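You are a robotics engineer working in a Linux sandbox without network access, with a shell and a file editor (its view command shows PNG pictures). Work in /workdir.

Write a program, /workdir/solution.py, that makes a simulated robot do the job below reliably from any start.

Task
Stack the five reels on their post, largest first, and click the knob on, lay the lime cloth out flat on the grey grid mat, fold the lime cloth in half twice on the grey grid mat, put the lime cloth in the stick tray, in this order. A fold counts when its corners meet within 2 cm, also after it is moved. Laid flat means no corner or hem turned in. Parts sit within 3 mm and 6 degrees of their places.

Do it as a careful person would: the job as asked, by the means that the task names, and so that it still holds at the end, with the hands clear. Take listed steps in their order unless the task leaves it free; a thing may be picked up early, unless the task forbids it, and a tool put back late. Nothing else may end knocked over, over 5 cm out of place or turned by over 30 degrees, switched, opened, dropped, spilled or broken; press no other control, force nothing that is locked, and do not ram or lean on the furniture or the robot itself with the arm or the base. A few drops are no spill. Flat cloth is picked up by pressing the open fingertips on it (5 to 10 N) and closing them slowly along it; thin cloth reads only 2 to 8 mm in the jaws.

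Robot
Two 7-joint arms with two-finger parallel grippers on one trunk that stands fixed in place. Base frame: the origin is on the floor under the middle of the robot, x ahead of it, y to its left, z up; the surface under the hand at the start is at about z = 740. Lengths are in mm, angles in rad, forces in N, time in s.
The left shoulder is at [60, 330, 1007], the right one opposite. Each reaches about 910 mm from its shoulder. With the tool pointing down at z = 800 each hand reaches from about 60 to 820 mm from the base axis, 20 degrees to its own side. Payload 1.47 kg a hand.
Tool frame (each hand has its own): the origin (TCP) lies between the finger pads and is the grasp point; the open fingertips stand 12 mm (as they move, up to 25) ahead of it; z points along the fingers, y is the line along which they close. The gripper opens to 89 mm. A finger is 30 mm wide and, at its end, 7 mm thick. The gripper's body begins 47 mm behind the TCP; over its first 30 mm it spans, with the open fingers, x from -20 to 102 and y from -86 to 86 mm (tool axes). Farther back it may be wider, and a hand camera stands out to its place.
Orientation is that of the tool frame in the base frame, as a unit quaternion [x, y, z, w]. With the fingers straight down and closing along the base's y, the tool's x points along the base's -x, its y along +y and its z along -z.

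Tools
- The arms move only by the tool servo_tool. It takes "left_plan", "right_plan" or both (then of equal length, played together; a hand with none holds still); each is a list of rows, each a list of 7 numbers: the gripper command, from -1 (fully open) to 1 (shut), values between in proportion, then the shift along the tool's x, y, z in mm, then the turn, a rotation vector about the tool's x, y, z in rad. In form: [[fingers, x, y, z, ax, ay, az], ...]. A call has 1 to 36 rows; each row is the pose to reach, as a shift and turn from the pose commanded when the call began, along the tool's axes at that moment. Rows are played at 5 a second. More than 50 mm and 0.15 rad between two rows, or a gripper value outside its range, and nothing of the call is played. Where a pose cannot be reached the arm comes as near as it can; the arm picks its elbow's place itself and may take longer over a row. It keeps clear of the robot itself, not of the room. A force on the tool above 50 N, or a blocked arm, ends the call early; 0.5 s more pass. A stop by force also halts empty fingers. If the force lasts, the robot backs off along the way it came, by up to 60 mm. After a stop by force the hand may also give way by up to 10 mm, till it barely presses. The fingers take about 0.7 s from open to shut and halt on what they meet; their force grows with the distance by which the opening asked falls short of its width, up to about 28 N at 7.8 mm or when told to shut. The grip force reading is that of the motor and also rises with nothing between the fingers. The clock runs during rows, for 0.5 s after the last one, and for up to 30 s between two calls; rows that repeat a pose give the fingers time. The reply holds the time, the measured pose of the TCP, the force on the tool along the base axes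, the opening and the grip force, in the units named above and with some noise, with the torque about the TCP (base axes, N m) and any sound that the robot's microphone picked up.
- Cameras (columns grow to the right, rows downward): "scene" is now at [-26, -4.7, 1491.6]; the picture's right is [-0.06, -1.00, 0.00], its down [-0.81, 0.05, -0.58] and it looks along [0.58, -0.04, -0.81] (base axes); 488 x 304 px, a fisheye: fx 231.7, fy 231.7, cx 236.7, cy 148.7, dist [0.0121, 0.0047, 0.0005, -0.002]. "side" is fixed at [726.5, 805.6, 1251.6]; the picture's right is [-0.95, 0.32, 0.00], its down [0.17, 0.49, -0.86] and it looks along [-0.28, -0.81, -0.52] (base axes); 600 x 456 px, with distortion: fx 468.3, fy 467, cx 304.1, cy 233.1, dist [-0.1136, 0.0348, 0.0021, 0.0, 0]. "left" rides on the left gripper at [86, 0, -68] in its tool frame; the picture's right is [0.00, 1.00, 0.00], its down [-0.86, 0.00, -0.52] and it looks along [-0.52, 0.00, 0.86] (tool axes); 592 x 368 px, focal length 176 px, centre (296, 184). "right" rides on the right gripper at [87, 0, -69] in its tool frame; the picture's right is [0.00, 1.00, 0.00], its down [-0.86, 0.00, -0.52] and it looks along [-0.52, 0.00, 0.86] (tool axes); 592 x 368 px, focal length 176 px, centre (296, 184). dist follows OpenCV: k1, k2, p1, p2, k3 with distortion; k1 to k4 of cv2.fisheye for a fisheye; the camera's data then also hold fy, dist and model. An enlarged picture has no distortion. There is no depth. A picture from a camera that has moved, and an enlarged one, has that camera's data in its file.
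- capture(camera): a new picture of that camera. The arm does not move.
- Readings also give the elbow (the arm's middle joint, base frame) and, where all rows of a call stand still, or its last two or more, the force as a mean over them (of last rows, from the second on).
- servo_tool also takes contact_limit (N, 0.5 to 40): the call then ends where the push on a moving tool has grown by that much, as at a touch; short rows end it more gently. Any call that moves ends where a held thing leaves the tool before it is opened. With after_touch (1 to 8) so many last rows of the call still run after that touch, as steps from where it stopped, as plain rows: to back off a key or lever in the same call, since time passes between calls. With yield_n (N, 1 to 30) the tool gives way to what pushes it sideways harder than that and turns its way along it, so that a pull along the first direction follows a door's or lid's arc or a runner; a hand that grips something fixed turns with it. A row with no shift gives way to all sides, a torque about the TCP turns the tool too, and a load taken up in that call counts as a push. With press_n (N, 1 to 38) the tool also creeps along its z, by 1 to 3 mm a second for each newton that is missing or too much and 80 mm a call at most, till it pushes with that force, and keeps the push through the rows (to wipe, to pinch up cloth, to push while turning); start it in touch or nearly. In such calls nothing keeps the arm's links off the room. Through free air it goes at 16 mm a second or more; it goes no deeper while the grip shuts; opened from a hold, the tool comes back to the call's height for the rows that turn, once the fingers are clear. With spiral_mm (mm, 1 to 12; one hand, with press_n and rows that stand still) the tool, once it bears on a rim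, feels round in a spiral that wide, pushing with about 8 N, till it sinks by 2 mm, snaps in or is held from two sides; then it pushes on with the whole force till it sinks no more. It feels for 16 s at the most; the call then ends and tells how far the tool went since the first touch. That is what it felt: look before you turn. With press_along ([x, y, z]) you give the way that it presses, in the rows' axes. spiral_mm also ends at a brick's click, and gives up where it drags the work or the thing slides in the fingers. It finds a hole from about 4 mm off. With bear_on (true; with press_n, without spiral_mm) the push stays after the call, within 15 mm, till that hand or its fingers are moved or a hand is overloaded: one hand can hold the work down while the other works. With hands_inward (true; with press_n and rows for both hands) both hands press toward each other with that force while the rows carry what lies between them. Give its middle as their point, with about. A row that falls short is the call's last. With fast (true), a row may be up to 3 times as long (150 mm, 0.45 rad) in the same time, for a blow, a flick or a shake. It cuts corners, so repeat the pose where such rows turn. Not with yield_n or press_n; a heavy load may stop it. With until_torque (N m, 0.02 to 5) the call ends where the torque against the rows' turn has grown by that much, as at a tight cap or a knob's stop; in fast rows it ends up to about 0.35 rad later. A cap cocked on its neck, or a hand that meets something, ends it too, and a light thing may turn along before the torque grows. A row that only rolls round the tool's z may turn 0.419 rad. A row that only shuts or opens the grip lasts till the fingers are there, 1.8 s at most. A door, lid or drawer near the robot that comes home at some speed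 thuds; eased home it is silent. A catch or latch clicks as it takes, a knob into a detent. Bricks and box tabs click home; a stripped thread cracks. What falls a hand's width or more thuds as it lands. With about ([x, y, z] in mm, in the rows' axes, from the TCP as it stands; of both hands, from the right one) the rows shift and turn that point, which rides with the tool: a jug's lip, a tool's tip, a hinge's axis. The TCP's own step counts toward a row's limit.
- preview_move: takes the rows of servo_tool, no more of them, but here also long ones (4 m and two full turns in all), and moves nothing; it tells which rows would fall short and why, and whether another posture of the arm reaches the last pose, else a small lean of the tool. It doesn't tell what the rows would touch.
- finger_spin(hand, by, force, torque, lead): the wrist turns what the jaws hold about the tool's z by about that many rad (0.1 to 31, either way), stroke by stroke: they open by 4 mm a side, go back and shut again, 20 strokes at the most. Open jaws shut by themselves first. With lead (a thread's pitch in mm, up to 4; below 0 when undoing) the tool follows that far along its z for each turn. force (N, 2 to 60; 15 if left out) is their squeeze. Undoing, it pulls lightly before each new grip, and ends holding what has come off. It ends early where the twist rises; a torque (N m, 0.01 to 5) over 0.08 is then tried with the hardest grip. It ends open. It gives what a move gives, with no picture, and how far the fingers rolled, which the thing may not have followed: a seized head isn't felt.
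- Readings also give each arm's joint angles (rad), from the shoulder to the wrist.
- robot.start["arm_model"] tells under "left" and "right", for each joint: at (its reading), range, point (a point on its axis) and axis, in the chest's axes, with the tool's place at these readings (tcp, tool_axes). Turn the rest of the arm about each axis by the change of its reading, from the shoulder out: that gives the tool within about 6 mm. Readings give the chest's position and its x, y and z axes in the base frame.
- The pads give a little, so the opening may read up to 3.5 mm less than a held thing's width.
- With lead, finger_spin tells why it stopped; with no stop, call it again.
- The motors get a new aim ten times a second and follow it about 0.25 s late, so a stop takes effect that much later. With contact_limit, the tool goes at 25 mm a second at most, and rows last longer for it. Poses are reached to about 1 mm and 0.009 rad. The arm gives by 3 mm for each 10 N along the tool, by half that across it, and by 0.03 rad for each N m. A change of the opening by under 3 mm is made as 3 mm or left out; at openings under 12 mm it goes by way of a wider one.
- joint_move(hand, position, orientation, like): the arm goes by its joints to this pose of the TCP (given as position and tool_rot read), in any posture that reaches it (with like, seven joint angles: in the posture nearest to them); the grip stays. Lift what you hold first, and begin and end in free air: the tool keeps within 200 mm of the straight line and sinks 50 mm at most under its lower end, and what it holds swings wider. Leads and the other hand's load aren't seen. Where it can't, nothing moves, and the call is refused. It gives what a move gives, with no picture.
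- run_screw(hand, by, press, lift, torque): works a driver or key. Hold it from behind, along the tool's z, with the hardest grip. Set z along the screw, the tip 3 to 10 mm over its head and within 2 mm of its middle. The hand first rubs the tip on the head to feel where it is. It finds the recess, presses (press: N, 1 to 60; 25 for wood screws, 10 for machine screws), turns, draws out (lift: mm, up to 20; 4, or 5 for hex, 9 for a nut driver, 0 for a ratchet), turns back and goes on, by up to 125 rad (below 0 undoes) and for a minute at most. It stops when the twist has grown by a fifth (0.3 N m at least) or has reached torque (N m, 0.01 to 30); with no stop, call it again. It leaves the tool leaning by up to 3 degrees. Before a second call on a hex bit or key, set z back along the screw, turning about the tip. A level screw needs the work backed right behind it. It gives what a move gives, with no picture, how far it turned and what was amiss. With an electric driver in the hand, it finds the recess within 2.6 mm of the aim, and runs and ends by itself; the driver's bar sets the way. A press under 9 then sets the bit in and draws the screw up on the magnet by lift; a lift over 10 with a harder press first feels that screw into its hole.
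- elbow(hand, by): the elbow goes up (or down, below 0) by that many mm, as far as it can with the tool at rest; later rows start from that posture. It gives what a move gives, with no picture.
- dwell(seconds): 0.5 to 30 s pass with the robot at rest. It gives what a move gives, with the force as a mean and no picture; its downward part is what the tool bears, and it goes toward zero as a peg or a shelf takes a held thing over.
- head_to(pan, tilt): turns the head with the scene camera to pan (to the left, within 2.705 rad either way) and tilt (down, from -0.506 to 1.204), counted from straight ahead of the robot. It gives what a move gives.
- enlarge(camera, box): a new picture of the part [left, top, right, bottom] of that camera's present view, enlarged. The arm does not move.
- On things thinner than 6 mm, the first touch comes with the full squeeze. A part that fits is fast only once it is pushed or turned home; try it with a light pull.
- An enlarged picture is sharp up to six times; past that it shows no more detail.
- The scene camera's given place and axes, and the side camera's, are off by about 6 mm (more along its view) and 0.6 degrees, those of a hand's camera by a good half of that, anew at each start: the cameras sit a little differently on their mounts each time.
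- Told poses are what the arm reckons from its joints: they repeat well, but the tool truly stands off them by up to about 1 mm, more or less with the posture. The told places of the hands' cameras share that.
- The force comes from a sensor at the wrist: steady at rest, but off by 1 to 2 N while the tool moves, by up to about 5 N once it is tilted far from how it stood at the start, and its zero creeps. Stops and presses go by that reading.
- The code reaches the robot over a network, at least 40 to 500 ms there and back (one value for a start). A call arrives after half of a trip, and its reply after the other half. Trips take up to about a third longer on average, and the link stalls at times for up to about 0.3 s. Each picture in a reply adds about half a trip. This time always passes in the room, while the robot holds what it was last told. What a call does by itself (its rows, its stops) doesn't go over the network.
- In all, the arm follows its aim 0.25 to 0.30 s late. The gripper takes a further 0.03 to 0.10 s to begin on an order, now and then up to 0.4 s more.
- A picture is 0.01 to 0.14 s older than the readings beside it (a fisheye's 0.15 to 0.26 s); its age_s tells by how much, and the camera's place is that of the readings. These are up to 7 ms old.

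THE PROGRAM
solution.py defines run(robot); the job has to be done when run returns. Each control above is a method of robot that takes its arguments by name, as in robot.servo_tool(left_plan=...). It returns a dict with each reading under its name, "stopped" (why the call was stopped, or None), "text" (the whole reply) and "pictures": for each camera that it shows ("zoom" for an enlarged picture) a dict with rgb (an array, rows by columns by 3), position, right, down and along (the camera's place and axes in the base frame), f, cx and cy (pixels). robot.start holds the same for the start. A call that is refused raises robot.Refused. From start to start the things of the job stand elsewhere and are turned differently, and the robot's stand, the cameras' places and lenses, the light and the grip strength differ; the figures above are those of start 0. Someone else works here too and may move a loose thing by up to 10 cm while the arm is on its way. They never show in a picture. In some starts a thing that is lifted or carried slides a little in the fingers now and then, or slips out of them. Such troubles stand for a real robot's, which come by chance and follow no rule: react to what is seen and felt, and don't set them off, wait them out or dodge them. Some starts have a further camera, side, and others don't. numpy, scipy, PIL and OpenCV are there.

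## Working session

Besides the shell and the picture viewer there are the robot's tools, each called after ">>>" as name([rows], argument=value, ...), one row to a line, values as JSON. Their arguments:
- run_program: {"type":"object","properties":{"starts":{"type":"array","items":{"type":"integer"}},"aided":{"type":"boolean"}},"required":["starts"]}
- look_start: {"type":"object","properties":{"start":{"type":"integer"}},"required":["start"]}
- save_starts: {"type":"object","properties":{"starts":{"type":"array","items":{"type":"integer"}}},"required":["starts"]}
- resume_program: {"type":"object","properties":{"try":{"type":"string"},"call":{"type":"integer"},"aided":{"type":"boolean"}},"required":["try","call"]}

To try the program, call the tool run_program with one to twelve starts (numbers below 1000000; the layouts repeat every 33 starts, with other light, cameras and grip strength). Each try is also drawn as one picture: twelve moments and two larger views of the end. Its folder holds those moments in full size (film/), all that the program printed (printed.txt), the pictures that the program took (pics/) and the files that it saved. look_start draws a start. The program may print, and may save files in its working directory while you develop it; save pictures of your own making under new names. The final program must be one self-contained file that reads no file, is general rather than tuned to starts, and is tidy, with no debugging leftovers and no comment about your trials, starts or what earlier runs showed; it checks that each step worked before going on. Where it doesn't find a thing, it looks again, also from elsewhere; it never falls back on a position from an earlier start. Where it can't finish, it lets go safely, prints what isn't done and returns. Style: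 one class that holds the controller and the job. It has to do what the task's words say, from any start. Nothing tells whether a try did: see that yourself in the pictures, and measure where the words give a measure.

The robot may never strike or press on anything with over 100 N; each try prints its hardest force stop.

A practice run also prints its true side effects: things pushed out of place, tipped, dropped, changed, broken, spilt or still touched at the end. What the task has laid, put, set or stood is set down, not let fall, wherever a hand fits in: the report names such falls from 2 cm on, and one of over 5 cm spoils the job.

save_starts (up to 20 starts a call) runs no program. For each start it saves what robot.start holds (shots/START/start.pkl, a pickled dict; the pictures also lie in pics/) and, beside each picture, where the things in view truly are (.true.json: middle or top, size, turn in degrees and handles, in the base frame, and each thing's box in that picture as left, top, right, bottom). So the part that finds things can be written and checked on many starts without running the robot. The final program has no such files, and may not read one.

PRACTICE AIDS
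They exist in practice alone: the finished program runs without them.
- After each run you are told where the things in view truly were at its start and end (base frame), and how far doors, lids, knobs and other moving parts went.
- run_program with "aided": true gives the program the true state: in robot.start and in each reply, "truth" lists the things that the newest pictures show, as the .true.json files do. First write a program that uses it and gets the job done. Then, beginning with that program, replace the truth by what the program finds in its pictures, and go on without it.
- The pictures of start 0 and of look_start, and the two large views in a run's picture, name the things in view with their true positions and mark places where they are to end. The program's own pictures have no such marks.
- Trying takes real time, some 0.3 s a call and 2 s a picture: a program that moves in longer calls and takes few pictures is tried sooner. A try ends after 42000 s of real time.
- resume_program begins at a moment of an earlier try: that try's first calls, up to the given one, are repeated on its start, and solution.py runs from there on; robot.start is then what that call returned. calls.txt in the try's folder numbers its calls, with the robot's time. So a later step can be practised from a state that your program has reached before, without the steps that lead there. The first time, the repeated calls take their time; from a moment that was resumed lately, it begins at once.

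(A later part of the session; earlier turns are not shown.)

```bash
cd /workdir && cat dev/vis.py && cat dev/cloth.py
```

```text
def top_view(picture, centre, half, z, scale=1.):
    """The picture redrawn on the level z round the centre, and the place of each pixel; rows go along x."""
    steps = np.arange(-half, half, 1 / scale)
    x, y = np.meshgrid(centre[0] + steps, centre[1] + steps, indexing='ij')
    places = np.stack([x, y, np.full_like(x, z)], -1)
    return sample(picture, places), places


def relief(colours):
    """Fine detail of a picture as bytes, whatever the light."""
    grey = np.log(np.nan_to_num(colours.mean(2)) + 8)
    return np.clip(128 + 500 * (ndimage.gaussian_filter(grey, 1) - ndimage.gaussian_filter(grey, 5)), 0, 255).astype(np.uint8)


def lime(colours):
    """Above zero where the colour is that of the cloth."""
    red, green, blue = np.moveaxis(ndimage.gaussian_filter(np.nan_to_num(colours), (.7, .7, 0)), -1, 0)
    return np.minimum(.62 * green - blue, 1.04 * green - red) / (green + 20) - .02


def meet(first, second):
    """Where the straight lines through two sets of points cross."""
    ways = [np.linalg.svd(points - points.mean(0), full_matrices=False)[2][0] for points in (first, second)]
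    shares = np.linalg.lstsq(np.array([ways[0], -ways[1]]).T, second.mean(0) - first.mean(0), rcond=None)[0]
    return first.mean(0) + shares[0] * ways[0]


class Outline:
    """The cloth's outline as seen from above, anticlockwise, with its tips."""

    def __init__(self, colours, places):
        labels, count = ndimage.label(ndimage.binary_opening(lime(colours) > 0, iterations=2) , np.ones((3, 3)))
        if not count:
            raise Failed('the cloth is not in view')
        body = labels == 1 + np.argmax(np.bincount(labels.ravel())[1:])
        body = ndimage.binary_fill_holes(ndimage.binary_dilation(body, iterations=4) & (lime(colours) > 0))
        self.whole = not np.isnan(colours[ndimage.binary_dilation(body, iterations=3)]).any() and body[1:-1, 1:-1].sum() == body.sum()
        self.area, self.centre = float(body.sum()), places[body].mean(0)
        contour = max(cv2.findContours(body.astype(np.uint8), cv2.RETR_EXTERNAL, cv2.CHAIN_APPROX_NONE)[0], key=len)[:, 0]
        edge = ndimage.gaussian_filter1d(places[contour[:, 1], contour[:, 0]], 1.5, axis=0, mode='wrap')
        if np.cross(edge, np.roll(edge, -1, 0))[:, 2].sum() < 0:
            edge = edge[::-1]
        run = np.r_[0, np.cumsum(np.linalg.norm(np.roll(edge, -1, 0) - edge, axis=1))]
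        self.edge = np.array([np.interp(np.arange(run[-1]), run[:-1], axis, period=run[-1]) for axis in edge.T]).T
        before, after = self.edge - np.roll(self.edge, 22, 0), np.roll(self.edge, -22, 0) - self.edge
        bend = np.arctan2(np.cross(before, after)[:, 2], (before * after).sum(1))
        self.tips = []
        for index in np.flatnonzero((bend == ndimage.maximum_filter1d(bend, 45, mode='wrap')) & (bend > rad(38))):
            sides = [self.edge.take(index + way * np.arange(6, 30), 0, mode='wrap') for way in (-1, 1)]
            place, nearest = meet(*sides), self.edge[index]
            sharp = norm(place - nearest) < 5
            self.tips.append(dict(index=index, place=place if sharp else nearest, sharp=sharp, bend=bend[index],
                                  outward=unit(unit(before[index]) - unit(after[index]))))

    def between(self, first, second):
        """How far the outline stands out from the straight line between two tips."""
        count = (second['index'] - first['index']) % len(self.edge)
        points = self.edge.take(first['index'] + np.arange(count + 1), 0, mode='wrap')
        return (points - first['place']) @ np.cross(unit(second['place'] - first['place']), Z)

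    def corners(self, ahead):
        """Near left, near right, far right and far left corner for someone who looks that way."""
        left, corners = np.cross(Z, ahead), []
        for outward in (left - ahead, -left - ahead, ahead - left, ahead + left):
            index = np.argmax(self.edge @ outward)
            place = meet(*(self.edge.take(index + way * np.arange(8, 34), 0, mode='wrap') for way in (-1, 1)))
            corners.append(at(place if norm(place - self.edge[index]) < 9 else self.edge[index], MAT))
        return np.array(corners)

    def rim(self, point, outward):
        """Where the outline crosses the line that runs outward through the point."""
        offsets = self.edge - point
        crossing = (np.abs(offsets @ np.cross(Z, outward)) < 10) & ((self.edge - self.centre) @ outward > 0)
        return point + outward * np.median(offsets[crossing] @ outward)


    # ---- cloth

    def margin(self, hand, point, axes, width=0.):
        """How much farther the arm could stretch with its fingertips at the point."""
        return ARM_REACH - stretch(hand, point - axes[:, 2] * finger_length(width), axes)

    def lower(self, holds, width, layers):
        """Brings the fingertips of each hand to just above the cloth at its (point, axes)."""
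        if len(holds) == 1:
            self.use(*holds)
        for hand in sorted(holds, key=self.parked.__contains__):
            self.fly(hand, at(holds[hand][0], MAT + 45), holds[hand][1])
        self.grip(dict.fromkeys(holds, width))
        self.move({hand: [(at(point, MAT + 3 + 2 * layers + 15 * abs(axes[2, 0])), axes)]
                   for hand, (point, axes) in holds.items()})

    def drag(self, holds, pivot, stops, layers, force=3):
        """Presses the open fingertips on the cloth and leads its pivot through the stops (point, turn so far)."""
        self.lower(holds, OPEN, layers)
        self.grip(dict.fromkeys(holds, OPEN), 4, press_n=force)
        place, angle = pivot, 0
        for goal, turned in stops:
            shares = np.linspace(0, 1, 2 + int(abs(turned - angle) / .1))[1:]
            poses = [(place + share * (goal - place), turn(Z, angle + share * (turned - angle))) for share in shares]
            self.move({hand: [(at(centre + spin @ (point - pivot), self.tip(hand)[2]), spin @ axes) for centre, spin in poses]
                       for hand, (point, axes) in holds.items()}, 12, press_n=force)
            place, angle = goal, turned
        self.move({hand: [(self.tip(hand) + 45 * Z, self.axes(hand))] for hand in holds})

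    def slide(self, start, stops, layers):
        """Drags the cloth with the one hand that reaches all stops best."""
        hand = min(HANDS, key=lambda h: max(norm(point - SHOULDER[h]) for point, _ in [(start, 0), *stops]))
        turns = [angle for _, angle in stops] + [0]
        azimuth = heading(start - SHOULDER[hand]) - (max(turns) + min(turns)) / 2
        self.drag({hand: (start, frame(azimuth))}, start, stops, layers, 4)

    def shift(self, centre, goal, angle):
        """Moves and turns the open cloth with both hands far apart, so that it stays smooth."""
        cylinders, options = self.obstacles(), []
        for left, right in product(rad(np.arange(60, 181, 15)), rad(np.arange(-150, -29, 15))):
            points = {'left': centre + 105 * along(left), 'right': centre + 105 * along(right)}
            across = points['left'] - points['right']
            holds = {hand: (points[hand], frame(heading(sign * across))) for hand, sign in zip(HANDS, (1, -1))}
            poses = [(hand, at(place + spin @ (point - centre), MAT), spin @ axes) for hand, (point, axes) in holds.items()
                     for place, spin in ((centre, np.eye(3)), (goal, turn(Z, angle)))]
            room = min(min(self.margin(*pose, OPEN), self.clearance(*pose[1:], OPEN, cylinders) - 5) for pose in poses)
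            roll = max(abs(wrap(heading(axes[:, 0]) - heading(point - SHOULDER[hand]))) for hand, point, axes in poses)
            if norm(across) > 130 and roll < 2.7:
                options.append((10 * min(room, 5) + norm(across) + 10 * unit(across)[1], holds))
        self.drag(max(options, key=lambda option: option[0])[1], centre, [(goal, angle)], 1)

    def room(self, routes, width):
        """The least that is left of reach and of distance to things along these routes."""
        cylinders = self.obstacles()
        return min(min(self.margin(hand, *pose, width), self.clearance(*pose, width, cylinders) - 8)
                   for hand, route in routes.items() for pose in route)

    def let_go(self, width, *hands):
        self.grip(dict.fromkeys(hands, width))
        self.move({hand: [(self.tip(hand) - 60 * self.axes(hand)[:, 2], self.axes(hand))] for hand in hands}, 15)

    def pinch(self, holds, width):
        """Gathers a ridge of flat cloth with each hand at its (point, axes)."""
        self.lower(holds, width, 1)
        self.grip(dict.fromkeys(holds, width), 4, press_n=7)
        self.play({hand: [(self.tcp(hand), self.axes(hand), opening) for opening in (*np.linspace(width, 14, 5)[1:], 0, 0)]
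                   for hand in holds}, press_n=7)

    def fold_first(self, outline):
        """Pinches the middles of the side hems, lifts till both halves hang, and lays them down toward the robot."""
        near_left, near_right, far_right, far_left = outline.corners(X)
        ahead = unit(far_left + far_right - near_left - near_right)
        left, azimuth = np.cross(Z, ahead), heading(ahead) - np.pi / 2
        points = {'left': outline.rim((near_left + far_left) / 2 + P['b1l'] * ahead, left) - 23 * left,
                  'right': outline.rim((near_right + far_right) / 2 + P['b1r'] * ahead, -left) + 26 * left}
        steps = [(None, 60, 0), (None, 126, 12), (None, 161, 25), (206, 158, 25), (186, 144, 25), (126, 121, 25),
                 (86, 86, 25), (30, 28, 25), (0, 8, 25)]
        options = []
        for pitch, back in product(rad(np.arange(0, 41, 4)), range(60, 151, 15)):
            holds = {'right': (points['right'], frame(azimuth)), 'left': (points['left'], frame(azimuth, pitch))}
            end = (self.mat - outline.centre) @ ahead - back
            routes = {hand: [(at(point + (0 if run is None else end + run) * ahead, MAT + height), turn(left, -rad(lean)) @ axes)
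                             for run, height, lean in steps] for hand, (point, axes) in holds.items()}
            room = min(self.room(routes, 18), self.margin('left', *holds['left'], 40))
            options.append((10 * min(room, 5) - 100 * pitch + .1 * back, holds, routes))
        _, holds, routes = max(options, key=lambda option: option[0])
        self.pinch(holds, 40)
        self.move(routes, 12)
        self.let_go(18, *HANDS)
        return (routes['left'][-1][0] + routes['right'][-1][0]) / 2 + 68 * ahead

    def take_tube(self, hand, pin, outward, axes):
        """The inner finger pins both layers while the outer one pushes the fold up against it."""
        def pose(width):
            roll = np.arcsin(P['h'] / (max(width, 26) + 7))
            rolled = turn(np.cross(Z, outward), roll) @ axes
            return at(pin - P['slide'] * outward * min(1, (P['d'] + 9 - width) / P['d']), MAT + P['h']) + (np.cos(roll) * outward - np.sin(roll) * Z) * max(width, 4) / 2, rolled
        width = P['d'] + 9
        point, rolled = pose(width)
        self.fly(hand, point + 45 * Z, rolled)
        self.grip({hand: width})
        self.go(hand, point + 4 * Z, rolled)
        self.grip({hand: width}, 6, press_n=P['f'])
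        sunk, path = self.tip(hand) - point, []
        for opening in (*np.linspace(width, 14, int((width - 10) / 3.5))[1:], 7, 0, 0):
            point, rolled = pose(opening)
            path.append((point + sunk - rolled[:, 2] * finger_length(opening), rolled, opening))
        self.play({hand: path}, press_n=P['f'])

    def fold_second(self, outline):
        """Takes the left end of the fold and swings it in a half circle over the hems onto the right end."""
        hand = 'right'
        near_left, near_right, far_right, far_left = outline.corners(X)
        left = unit(near_left - near_right)
        ahead = np.cross(left, Z)
        start = outline.rim(outline.rim(near_left + 20 * ahead, left) - 26 * left, -ahead) + P['d'] * ahead
        end = outline.rim(outline.rim(near_right + 20 * ahead, -left) + 26 * left, -ahead) + P['d_end'] * ahead - P['extra'] * left
        self.use(hand)
        self.take_tube(hand, start, -ahead, frame(heading(left)))
        self.note('tube')
        route = []
        for angle in np.linspace(0, np.pi, 13)[1:]:
            radial = np.cos(angle) * left + np.sin(angle) * ahead
            point = (start + end) / 2 + np.cos(angle) * (start - end) / 2 + 100 * np.sin(angle) * ahead
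            height = np.interp(angle, [0, .6, 1.2, 2.2, 2.9, np.pi], [8, 44, 55, 55, 24, 12])
            lean = np.interp(angle, [0, 1, np.pi], [0, 15, 25])
            route.append((at(point, MAT + height), turn(radial, rad(lean)) @ frame(heading(radial))))
        self.move({hand: route}, 12)
        self.let_go(18, hand)
        return end + 50 * left + 65 * ahead

    def to_tray(self, outline):
        """Takes the middle of the second fold and draws the pack over the rim into the tray."""
        hand, (tray, yaw) = 'left', self.tray
        corners, entry = outline.corners(Y), along(yaw + np.pi / 2)
        outward = np.cross(unit(corners[3] - corners[2]), Z)
        edge = outline.rim(corners[2:].mean(0) + P['t_side'] * np.cross(outward, Z), outward)

        def leaning(way, lean, pitch):
            return turn(np.cross(Z, way), rad(lean)) @ frame(heading(way) - np.pi / 2, rad(pitch))
        lean, depth = P['t_lean'], P['t_in']
        width = (depth + 9) / np.cos(rad(lean))
        pitch = next((pitch for pitch in range(0, 30, 3) if self.margin(hand, edge, leaning(outward, lean, pitch), width) > 5), 30)
        axes = leaning(outward, lean, pitch)
        across, low = axes[:, 1] * np.sign(axes[:, 1] @ outward), P['t_low'] + 7 * np.sin(rad(lean)) + 15 * np.sin(rad(pitch))

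        def pose(opening):
            gap = max(opening, 4)
            point = at(edge - depth * outward + gap * np.cos(rad(lean)) * outward, MAT + low) - across * gap / 2
            return point - axes[:, 2] * finger_length(opening), axes, opening
        self.use(hand)
        point = pose(width)[0] + axes[:, 2] * finger_length(width)
        self.fly(hand, point + 50 * Z, axes)
        self.grip({hand: width})
        self.go(hand, point, axes, 15)
        self.play({hand: [pose(opening) for opening in (width, *np.linspace(width, 14, int((width - 10) / 3.5))[1:], 7, 0, 0)]})
        self.note('loop', pitch)
        tip, before, high = self.tip(hand), at(tray, MAT) - (TRAY_SIDE / 2 + 35) * entry, P['t_high']
        way = unit(at(before - 25 * entry - tip, 0))
        route = [(tip + 15 * outward, 14, outward, 30, pitch), (tip + 40 * way, 14, way, 30, pitch), (before - 35 * entry, 20, way, 30, pitch)]
        route += [(tray + run * entry, height, entry, lean, 8) for run, height, lean in
                  ((-150, high, 35), (-60, high, 35), (0, high - 10, 35), (35, 28, 30), (58, 14, 30))]
        route = [(at(point, MAT + height), leaning(*pose)) for point, height, *pose in route]
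        self.move({hand: route[:3]}, 12)
        self.note('dragged')
        self.move({hand: route[3:]}, 12)
        self.let_go(22, hand)
```

```bash
cd /workdir && cat dev/aid.py && cat dev/e34.py && cat dev/e21.py
```

```text
import pickle, time, json
from PIL import Image
np.set_printoptions(precision=1, suppress=True, linewidth=200)
class Dev(Job):
    T = {}; shots = []; n = 0
    def __init__(self, robot):
        super().__init__(robot); self.t0 = time.time()
        if self.model is None: self.model = pickle.load(open('/workdir/shots/0/start.pkl', 'rb'))['arm_model']
        for t in robot.start.get('truth', []): self.T[t['name'] + ('_top' if 'top' in t else '')] = t
        for h in HANDS:
            if robot.start[h + '_grip_width'] < 80: self.opening[h] = robot.start[h + '_grip_width'] if robot.start[h + '_grip_width'] > 10 else 0
    def call(self, name, **k):
        r = super().call(name, **k)
        for t in r.get('truth', []): self.T[t['name'] + ('_top' if 'top' in t else '')] = t
        if r.get('stopped'): print('  stop:', name, r['stopped'][:80])
        if 'out of reach' in r['text']: print('  SHORT', name, [l for l in r['text'].split('\n') if 'out of reach' in l][0][:100])
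        return r
    def keep(self, tag, cam, pic):
        self.shots.append(dict(tag=tag, cam=cam, pic=pic, T=dict(self.T), tcp=self.tcp(cam) if cam in HANDS else None, tool=self.axes(cam) if cam in HANDS else None))
        self.n += 1; Image.fromarray(pic['rgb']).save('v%02d_%s.png' % (self.n, tag.replace(' ', '_')))
        pickle.dump(self.shots, open('shots.pkl', 'wb'))
    def side(self, P, size, tag):
        c = self.robot.start['pictures'].get('side')
        if c is None: return
        d = P - c['position']; x, y, z = d @ c['right'], d @ c['down'], d @ c['along']
        u, v, half = c['cx'] + c['f'] * x / z, c['cy'] + c['f'] * y / z, c['f'] * size / 2 / norm(d)
        z = self.call('enlarge', camera='side', box=[int(max(u - half, 0)), int(max(v - half * .7, 0)), int(min(u + half, 600)), int(min(v + half * .7, 456))])['pictures']['zoom']
        self.n += 1; Image.fromarray(z['rgb']).save('v%02d_%s.png' % (self.n, tag))
    def C(self, msg=None, fresh=True):
        if fresh: self.call('capture', camera='side' if 'side' in self.robot.start['pictures'] else 'scene')
        t = self.T['lime cloth']; C = np.array(t['own_corners'])
        if msg: print(msg, C.astype(int).tolist(), 'gap %.0f' % max(norm(p - q) for p in C for q in C), 'top', t['top_z'], t['lies_open'])
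        return C
    def aided_scene(self):
        self.note_hand_cameras(); self.park(*HANDS); self.turn_head(-.15, .9); T = self.T
        self.post = vec(*T['ribbon post']['centre']); self.mat = vec(*T['grey grid mat_top']['top']); self.tray = (vec(*T['stick tray_top']['top']), rad((T['stick tray_top']['yaw'] + 45) % 90 - 45))
        names = [c + ' satin reel' for c in ('purple', 'orange', 'red', 'teal', 'pink')] + ['post knob']
        self.parts = [dict(name=n, place=vec(*T[n]['centre']), radius=T[n]['size'][0] / 2, height=T[n]['size'][2]) for n in names if n in T]
    def layout(self):
        best = []
        for s in range(33):
            e = []
            for cam in ('scene', 'side', 'left', 'right'):
                try: T = json.load(open(f'/workdir/shots/{s}/pics/000_{cam}.true.json'))['things']
                except OSError: continue
                e += [norm(np.subtract(t['centre'], self.T[t['name']]['centre'])) for t in T if 'reel' in t['name'] and t['name'] in self.T]
            best.append((np.median(e), s))
        return min(best)[1]
    def st(self, msg): print(msg, *['%s %.1f/%.0f' % (h[0], self.width(h), self.state[h + '_grip_force']) for h in HANDS])
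P = dict(slide=0, f=6, b1l=1.5, b1r=-1, d=24, h=1., d_end=14, extra=2, t_lean=30, t_in=25, t_low=.5, t_high=55, t_side=0)
def corners(j, tag, fresh=True):
    C = j.C(fresh=fresh)[[1, 2, 3, 0]]; R = (C - C[0])[1:]
    print(tag, 'long', *(-R[:, 1]).round().astype(int), 'hemward', *R[:, 0].round().astype(int), 'GAP %.0f' % max(norm(p - q) for p in C for q in C), 'jaws %.1f %.1f' % (j.width('left'), j.width('right')))
    return C
def strip(j, tag, fresh=True):
    C = j.C(fresh=fresh); ey = unit(at(C[0] + C[3] - C[1] - C[2], 0)); ex = np.cross(ey, Z)
    print(tag, 'far-near L %.0f R %.0f' % ((C[3] - C[0]) @ ex, (C[2] - C[1]) @ ex), 'lat %.0f %.0f' % ((C[3] - C[0]) @ ey, (C[2] - C[1]) @ ey), 'at', (C[[0, 3]].mean(0) - j.mat)[:2].round(), 'jaws %.1f' % j.width('right'))
def run(robot):
    try: go(robot)
    except Exception as e:
        import traceback; print('ERR', repr(e), [f.name for f in traceback.extract_tb(e.__traceback__)][2:6])
def go(robot):
    j = Dev(robot); j.aided_scene(); j.parts = []; j.stacked = 5; mat = j.mat; n = j.layout(); P.update(PAR.get(n, {})); print(PAR.get(n))
    look = j.look; j.tag = 'look'
    def note(tag, *a):
        if tag == 'tube': strip(j, tag); j.side(j.tip('right'), 200, tag)
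        else: corners(j, tag + str(a or '')); j.side(j.tip('left'), 260, tag)
    j.note = note
    def spy(cam, p, r):
        pic = look(cam, p, r); j.keep(j.tag, cam, pic); return pic
    j.calibrate('right'); j.look = spy
    o = j.view_cloth(j.C().mean(0), 240); C = o.corners(along(rad(12))); a = heading(C[2] + C[3] - C[0] - C[1])
    j.shift(C.mean(0), mat + vec(-12, 10 if mat[1] > -150 else 18, 0), rad(3) - a)
    c = j.fold_first(j.view_cloth(mat)); j.tag = 'strip'
    o = j.view_cloth(c, 190); strip(j, 'F1', 0); c = j.fold_second(o); j.tag = 'pack'
    o = j.view_cloth(c, 150); corners(j, 'F2', 0); j.to_tray(o)
    j.park('left'); C = corners(j, 'TRAY'); print((C.mean(0) - j.tray[0])[:2].round()); j.keep('tray', 'scene', look('scene', j.tray[0], 150))
PAR = {3: dict(), 9: dict(t_in=18, d=30, d_end=20, h=.5), 7: dict(t_lean=45, t_in=22), 22: dict(t_in=30)}
import pickle, time
np.set_printoptions(precision=1, suppress=True, linewidth=200)
class Dev(Job):
    T = {}; shots = []
    def call(self, name, **k):
        r = super().call(name, **k)
        for t in r.get('truth', []): self.T[t['name'] + ('_top' if 'top' in t else '')] = t
        if r.get('stopped'): print('  stop:', name, r['stopped'][:80])
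        if 'out of reach' in r['text']: print('  SHORT', name)
        return r
    def keep(self, tag, cam, pic):
        self.shots.append(dict(tag=tag, cam=cam, pic=pic, T=dict(self.T), tcp=self.tcp(cam) if cam in HANDS else None, tool=self.axes(cam) if cam in HANDS else None))
    def plan_grasp(self, part):
        cyl = self.obstacles(part); best = []
        for hand in HANDS:
            for tilt in rad([30, 38, 46]):
                for az in rad(np.arange(-180, 180, 15)):
                    R = frame(az, tilt); tip = self.grasp_tip(part['place'], az, tilt)
                    s = stretch(hand, tip - R[:, 2] * 22, R)
                    if s > ARM_REACH - 3: continue
                    c = min(self.clearance(tip + Z * dz, R, 2 * part['radius'] + 16, cyl) for dz in (0, 50))
                    off = abs(wrap(az - heading(tip - SHOULDER[hand])))
                    best.append((min(c, 12) * 3 - off * 6 - (tilt - rad(30)) * 30 - max(s - 520, 0) * .04, hand, az, tilt, c))
        for _, hand, az, tilt, c in sorted(best, reverse=True):
            if self.posture(hand, self.grasp_tip(part['place'], az, tilt), frame(az, tilt)) is not None: return hand, az, tilt, c
    def grasp_tip(self, place, az, tilt):
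        return at(place, TABLE + 3.5) - along(az) * 7 + frame(az, tilt)[:, 0] * 15
    def plan_place(self, hand, tilt):
        out = heading(self.post - SHOULDER[hand]); cyl = self.obstacles(self.post)
        for d in rad([0, 20, -20, 40, -40, 60, -60, 80, -80, 100, -100]):
            R = frame(out + d, tilt)
            if all(self.posture(hand, at(self.post, z) - along(out + d) * back, R) is not None for z, back in ((765, 0), (TRAVEL, 60))) and self.clearance(at(self.post, 765), R, 70, cyl) > 5: return out + d
def run(robot):
    j = Dev(robot); t0 = time.time()
    for t in robot.start['truth']: j.T[t['name'] + ('_top' if 'top' in t else '')] = t
    j.note_hand_cameras(); j.park(*HANDS); j.turn_head(-.15, .9)
    j.keep('head', 'scene', j.head_view)
    for x in (420, 790):
        for y in (-520, -130, 260): j.keep('survey', 'scene', j.look('scene', vec(x, y, 750), 260))
    T = j.T
    j.post = vec(*T['ribbon post']['centre']); j.mat = vec(*T['grey grid mat_top']['top']); j.tray = (vec(*T['stick tray']['centre']), rad(T['stick tray']['yaw']))
    names = [c + ' satin reel' for c in ('purple', 'orange', 'red', 'teal', 'pink')] + ['post knob']
    j.parts = [dict(name=n, place=vec(*T[n]['centre']), radius=T[n]['size'][0] / 2, height=T[n]['size'][2]) for n in names]
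    for hand in HANDS:
        j.use(hand); out = heading(j.post - SHOULDER[hand]); j.grip({hand: 0})
        first = True
        for z, d, dx in ((880, -80, 0), (880, 0, 0), (880, 80, 0), (990, 80, 0), (990, -80, 0), (900, 0, -90)):
            R = frame(out + rad(d)); p = j.within_reach(hand, at(j.post, z) + along(out) * dx, R)
            j.fly(hand, p, R) if first else j.go(hand, p, R)
            first = False
            j.keep('cal', hand, j.look(hand, at(j.post, BASE_TOP), 65))
    print('cal done', round(time.time() - t0), j.state['clock'])
    for part in list(j.parts):
        hand, az, tilt, c = j.plan_grasp(part); R = frame(az, tilt); top = TABLE + part['height']; knob = part['height'] == 20
        j.use(hand); j.grip({hand: 2 * part['radius'] + 16})
        j.fly(hand, j.grasp_tip(part['place'], az, tilt) + Z * 50, R)
        j.keep('part ' + part['name'], hand, j.look(hand, at(part['place'], top), 55))
        moved = vec(*T[part['name']]['centre']) - part['place']
        if norm(moved) > 3: print('MOVED', moved); part['place'] += moved; j.go(hand, j.grasp_tip(part['place'], az, tilt) + Z * 50, R)
        j.go(hand, j.grasp_tip(part['place'], az, tilt), R, step=15, contact_limit=6)
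        j.grip({hand: 0}); w = j.width(hand)
        held = (at(part['place'], top) - j.tcp(hand)) @ j.axes(hand)
        j.parts.remove(part)
        pa = j.plan_place(hand, tilt); R = frame(pa, tilt)
        def tip_for(p): return p - R @ held + R[:, 2] * finger_length(0)
        j.fly(hand, tip_for(at(j.post, ROD_TOP + part['height'] + 25)) - along(pa) * 60, R)
        j.keep('held ' + part['name'], hand, j.look(hand, j.tcp(hand) + j.axes(hand) @ held, 40))
        e = vec(*T[part['name']]['centre']) + Z * part['height'] / 2 - j.tcp(hand) - j.axes(hand) @ held
        j.keep('post', hand, j.look(hand, at(j.post, BASE_TOP), 65))
        j.post = vec(*T['ribbon post']['centre'])
        j.move({hand: [(tip_for(at(j.post, ROD_TOP + part['height'] + 15)), R), (tip_for(at(j.post, ROD_TOP + part['height'] + 5)), R)]})
        seat = BASE_TOP + j.stacked * REEL_HEIGHT + part['height']
        j.go(hand, tip_for(at(j.post, seat - 3)), R, step=5, contact_limit=6)
        z = (j.tcp(hand) + j.axes(hand) @ held)[2]
        print(part['name'][:6], hand, np.degrees([az, tilt, pa]), 'clear %.0f' % c, 'w', w, j.width(hand), 'err', e, 'top-seat %.1f' % (z - seat), j.state[hand + '_ft_force'], np.array(j.state[hand + '_joint angles']))
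        if knob:
            for f in (15, 25):
                j.grip({hand: 0}, 8, press_n=f, press_along=(-Z @ j.axes(hand)).tolist())
                print(f, (j.tcp(hand) + j.axes(hand) @ held)[2], j.width(hand), [l for l in j.state['text'].split('\n') if 'sound' in l or 'click' in l], [k for k in j.state if not k.startswith(('left', 'right'))])
        j.grip({hand: 2 * part['radius'] + 16})
        j.go(hand, j.tip(hand) - along(pa) * 30 + Z * 12); j.rise(hand); j.stacked += 1
    j.park(*HANDS)
    j.keep('done', 'scene', j.look('scene', at(j.post, 800), 110))
    print([(T[n]['centre'], T[n]['tilt']) for n in names], round(time.time() - t0))
    pickle.dump(j.shots, open('shots.pkl', 'wb'))
```

```bash
cd /workdir && python lay.py | head -40 && cat lay.py && nproc && free -g
```

```text
0 [635 -55] tray (array([100, 345]), 5) post [-311  153] cloth [29 10] 1.0
1 [ 635 -155] tray (array([ 60, 327]), -2) post [-315  174] cloth [-67  10] 1.0
2 [ 635 -205] tray (array([ 89, 350]), 3) post [-251   35] cloth [9 2] 1.0
3 [635 -55] tray (array([ 31, 333]), -2) post [-317  216] cloth [-12  37] 1.0
4 [ 635 -155] tray (array([ 83, 329]), 2) post [-265  171] cloth [-37  36] 1.0
5 [635 -55] tray (array([ 27, 334]), -5) post [-227  274] cloth [  5 -12] 1.0
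6 [635 -55] tray (array([ 62, 344]), -1) post [-237  -48] cloth [-11  24] 1.0
7 [635 -55] tray (array([-38, 350]), 3) post [-255  180] cloth [7 8] 1.0
8 [635 -55] tray (array([ 40, 330]), -1) post [-175  240] cloth [10 -2] 1.0
9 [ 685 -105] tray (array([ 80, 343]), -5) post [-288  360] cloth [34  7] 1.0
10 [635 -55] tray (array([ 60, 346]), 4) post [-145  251] cloth [32 46] 1.0
11 [635 -55] tray (array([ 31, 335]), 3) post [-235  -21] cloth [ -7 -17] 1.0
12 [635 -55] tray (array([ 39, 328]), -2) post [-266  318] cloth [20  6] 1.0
13 [ 685 -155] tray (array([ 28, 328]), -2) post [-286   21] cloth [-23 -16] 1.0
14 [685 -55] tray (array([ 30, 305]), 10) post [-253   -6] cloth [-19   0] 0.45
15 [ 635 -205] tray (array([ 97, 342]), -1) post [-139  254] cloth [-39 -21] 1.0
16 [ 685 -105] tray (array([ 81, 359]), 1) post [-244  302] cloth [49 20] 1.0
17 [ 685 -205] tray (array([ 54, 346]), 5) post [-324   85] cloth [-13  30] 1.0
18 [ 685 -255] tray (array([ 50, 325]), 0) post [-239    1] cloth [-1 24] 1.0
19 [ 635 -205] tray (array([ 98, 341]), -4) post [-254   44] cloth [ -4 -20] 1.0
20 [ 635 -105] tray (array([ 66, 343]), -8) post [-200  165] cloth [ 18 -40] 1.0
21 [635 -55] tray (array([101, 349]), -1) post [-288   76] cloth [-33 -28] 1.0
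22 [ 685 -255] tray (array([ 88, 333]), -5) post [-290   10] cloth [ 1 22] 1.0
23 [ 635 -155] tray (array([ 54, 338]), 0) post [-137  322] cloth [ -1 -27] 1.0
24 [635 -55] tray (array([ 62, 342]), 6) post [-232  294] cloth [  6 -10] 1.0
25 [ 685 -105] tray (array([ 46, 330]), -3) post [-264  122] cloth [  7 -11] 1.0
26 [ 635 -205] tray (array([ 41, 330]), -2) post [-237   47] cloth [ 15 -28] 1.0
27 [ 635 -205] tray (array([ 22, 274]), -18) post [-239  167] cloth [-19   0] 0.45
28 [ 635 -255] tray (array([ 30, 337]), 5) post [-254   54] cloth [30 58] 1.0
29 [ 635 -205] tray (array([ 52, 350]), 4) post [-243   89] cloth [43 -3] 1.0
30 [ 635 -155] tray (array([ 44, 344]), 7) post [-315  266] cloth [-10  37] 1.0
31 [ 685 -205] tray (array([ 90, 338]), 4) post [-140  387] cloth [ 26 -34] 1.0
32 [ 635 -255] tray (array([107, 320]), 0) post [-288  118] cloth [-30 -26] 1.0
import json,numpy as np,pickle
def layout(s):
    T={}
    for cam in ('scene','side','left','right'):
        try: things=json.load(open(f'/workdir/shots/{s}/pics/000_{cam}.true.json'))['things']
        except OSError: continue
        for t in things: T[t['name']+('_top' if 'top' in t else '')]=t
    return T
if __name__=='__main__':
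  for s in range(33):
    T=layout(s); m=np.array(T['grey grid mat_top']['top']); t=T.get('stick tray_top'); p=T.get('ribbon post'); c=T['lime cloth']
    print(s,m[:2].astype(int),'tray',None if t is None else ((np.array(t['top'])-m)[:2].astype(int),int((t['yaw']+45)%90-45)),'post',None if p is None else (np.array(p['centre'])-m)[:2].astype(int),'cloth',(np.mean(c['own_corners'],0)-m)[:2].astype(int),c['lies_open'])
2
               total        used        free      shared  buff/cache   available
Mem:               3           0           3           0           0           3
Swap:              0           0           0
```

```bash
cd /workdir && for s in 3 9 7 22; do echo == $s; cat runs/050_start$s/printed.txt | cut -c1-200; done; cat runs/051_start3/printed.txt | cut -c1-200; cat mk.sh mont.py
```

```text
== 3
{}
F1 far-near L -3 R -2 lat -5 -4 at [-32. 160.] jaws 18.0
tube far-near L -4 R -2 lat -6 -3 at [-32. 162.] jaws 7.6
F2 long 4 6 13 hemward -2 1 12 GAP 18 jaws 18.0 18.0
loop(0,) long 4 6 7 hemward -2 1 14 GAP 16 jaws 12.0 18.0
dragged long 2 2 9 hemward -3 -1 10 GAP 15 jaws 11.6 18.0
TRAY long 1 -3 -2 hemward -1 1 16 GAP 17 jaws 21.6 18.0
[ 74. -73.]
== 9
{'t_in': 18, 'd': 30, 'd_end': 20, 'h': 0.5}
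F1 far-near L -4 R -0 lat -5 -4 at [-32. 162.] jaws 17.8
tube far-near L -6 R -0 lat -5 -3 at [-31. 164.] jaws 11.2
F2 long 5 20 18 hemward 0 -16 12 GAP 28 jaws 17.8 17.5
loop(0,) long 4 20 17 hemward -1 -17 11 GAP 28 jaws 2.8 17.5
  SHORT servo_tool left hand out of reach, approached as far as the arm can: row 12 (row 12: the arm is stretched; shor
dragged long 4 6 18 hemward -4 -24 0 GAP 27 jaws 2.4 17.5
TRAY long 1 11 4 hemward 1 -13 14 GAP 28 jaws 21.7 17.5
[ 74. -75.]
== 7
{'t_lean': 45, 't_in': 22}
F1 far-near L -5 R 1 lat -5 -4 at [ -4. 166.] jaws 18.1
tube far-near L -6 R 1 lat -4 -3 at [ -2. 167.] jaws 1.9
F2 long 4 1 18 hemward 0 0 8 GAP 20 jaws 18.1 18.1
loop(0,) long 4 1 12 hemward 0 1 12 GAP 17 jaws 2.2 18.1
dragged long 4 1 9 hemward 0 1 12 GAP 15 jaws 2.2 18.1
TRAY long 2 1 3 hemward 0 1 14 GAP 15 jaws 22.6 18.1
[ 87. -60.]
== 22
{'t_in': 30}
  SHORT servo_tool left hand out of reach, approached as far as the arm can: row 2 (row 2: the arm is stretched; short 
  SHORT servo_tool left hand out of reach, approached as far as the arm can: row 1 (row 1: the arm is stretched; short 
  SHORT servo_tool left hand out of reach, approached as far as the arm can: row 2 (row 2: the arm is stretched; short 
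F1 far-near L 0 R -1 lat -7 -3 at [-13. 168.] jaws 18.0
tube far-near L -2 R -1 lat -6 -2 at [-11. 170.] jaws 8.7
F2 long 4 4 14 hemward -2 1 10 GAP 17 jaws 18.0 18.0
loop(3,) long 4 3 4 hemward -2 0 14 GAP 16 jaws 10.5 18.0
  SHORT servo_tool left hand out of reach, approached as far as the arm can: row 4 (row 4: the arm is stretched; short 
dragged long 4 -4 -3 hemward -2 0 14 GAP 18 jaws 9.9 18.0
TRAY long 4 -9 -11 hemward 0 1 16 GAP 22 jaws 21.9 18.0
[ 69. -77.]
(16, 1, 0, 6, 25) L was [-3. -5.] shut [-1.  0. -2.] end [-6.  0. -5.] jaws 2.0 2.0
(24, 1, 7, 6, 25) R was [-1.  3.] shut [ 0. -1.  3.] end [-23.   9.   4.] jaws 1.6 1.6
(24, 2.5, 0, 6, 25) L was [ -6. -12.] shut [-16.   2. -10.] end [-35.   1. -20.] jaws 2.0 2.0
(24, 1.5, 0, 10, 25) R was [-24.   8.] shut [-1.  1.  4.] end [-6.  1. 10.] jaws 2.0 2.0
(20, 1, 12, 4, 25) L was [-39. -14.] shut [ 5. -0. 16.] end [-10.  -7.  -7.] jaws 2.8 2.0
(32, 1.5, 0, 6, 25) R was [-29.   9.] shut [-0.  1.  3.] end [-13.   5.   6.] jaws 10.8 10.8
(24, 1, 0, 6, 50) L was [-46. -20.] shut [-6. -1. -7.] end [-14. -10.  -7.] jaws 2.0 2.0
(12, 1, 0, 6, 25) R was [-40.  15.] shut [ 2. -1. -0.] end [ 2. -1. 18.] jaws 0.0 0.0
cat dev/core.py dev/vis.py dev/ctl.py dev/see.py dev/cloth.py dev/aid.py dev/$1.py > solution.py; python3 -c "import solution"
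import sys,cv2,numpy as np
# mont.py out cols scale files...
out,cols,sc=sys.argv[1],int(sys.argv[2]),float(sys.argv[3])
ims=[]
for f in sys.argv[4:]:
    im=cv2.imread(f)
    if im is None: print('missing',f); continue
    im=cv2.resize(im,None,fx=sc,fy=sc,interpolation=cv2.INTER_AREA if sc<1 else cv2.INTER_CUBIC)
    t='/'.join(f.split('/')[1:])[-40:]
    cv2.putText(im,t,(3,12),0,.4,(0,0,0),3); cv2.putText(im,t,(3,12),0,.4,(255,255,255),1)
    ims.append(im)
H=max(i.shape[0] for i in ims);W=max(i.shape[1] for i in ims)
rows=(len(ims)+cols-1)//cols
M=np.zeros((rows*H,cols*W,3),np.uint8)
for k,i in enumerate(ims): M[k//cols*H:k//cols*H+i.shape[0],k%cols*W:k%cols*W+i.shape[1]]=i
cv2.imwrite(out,M)
```

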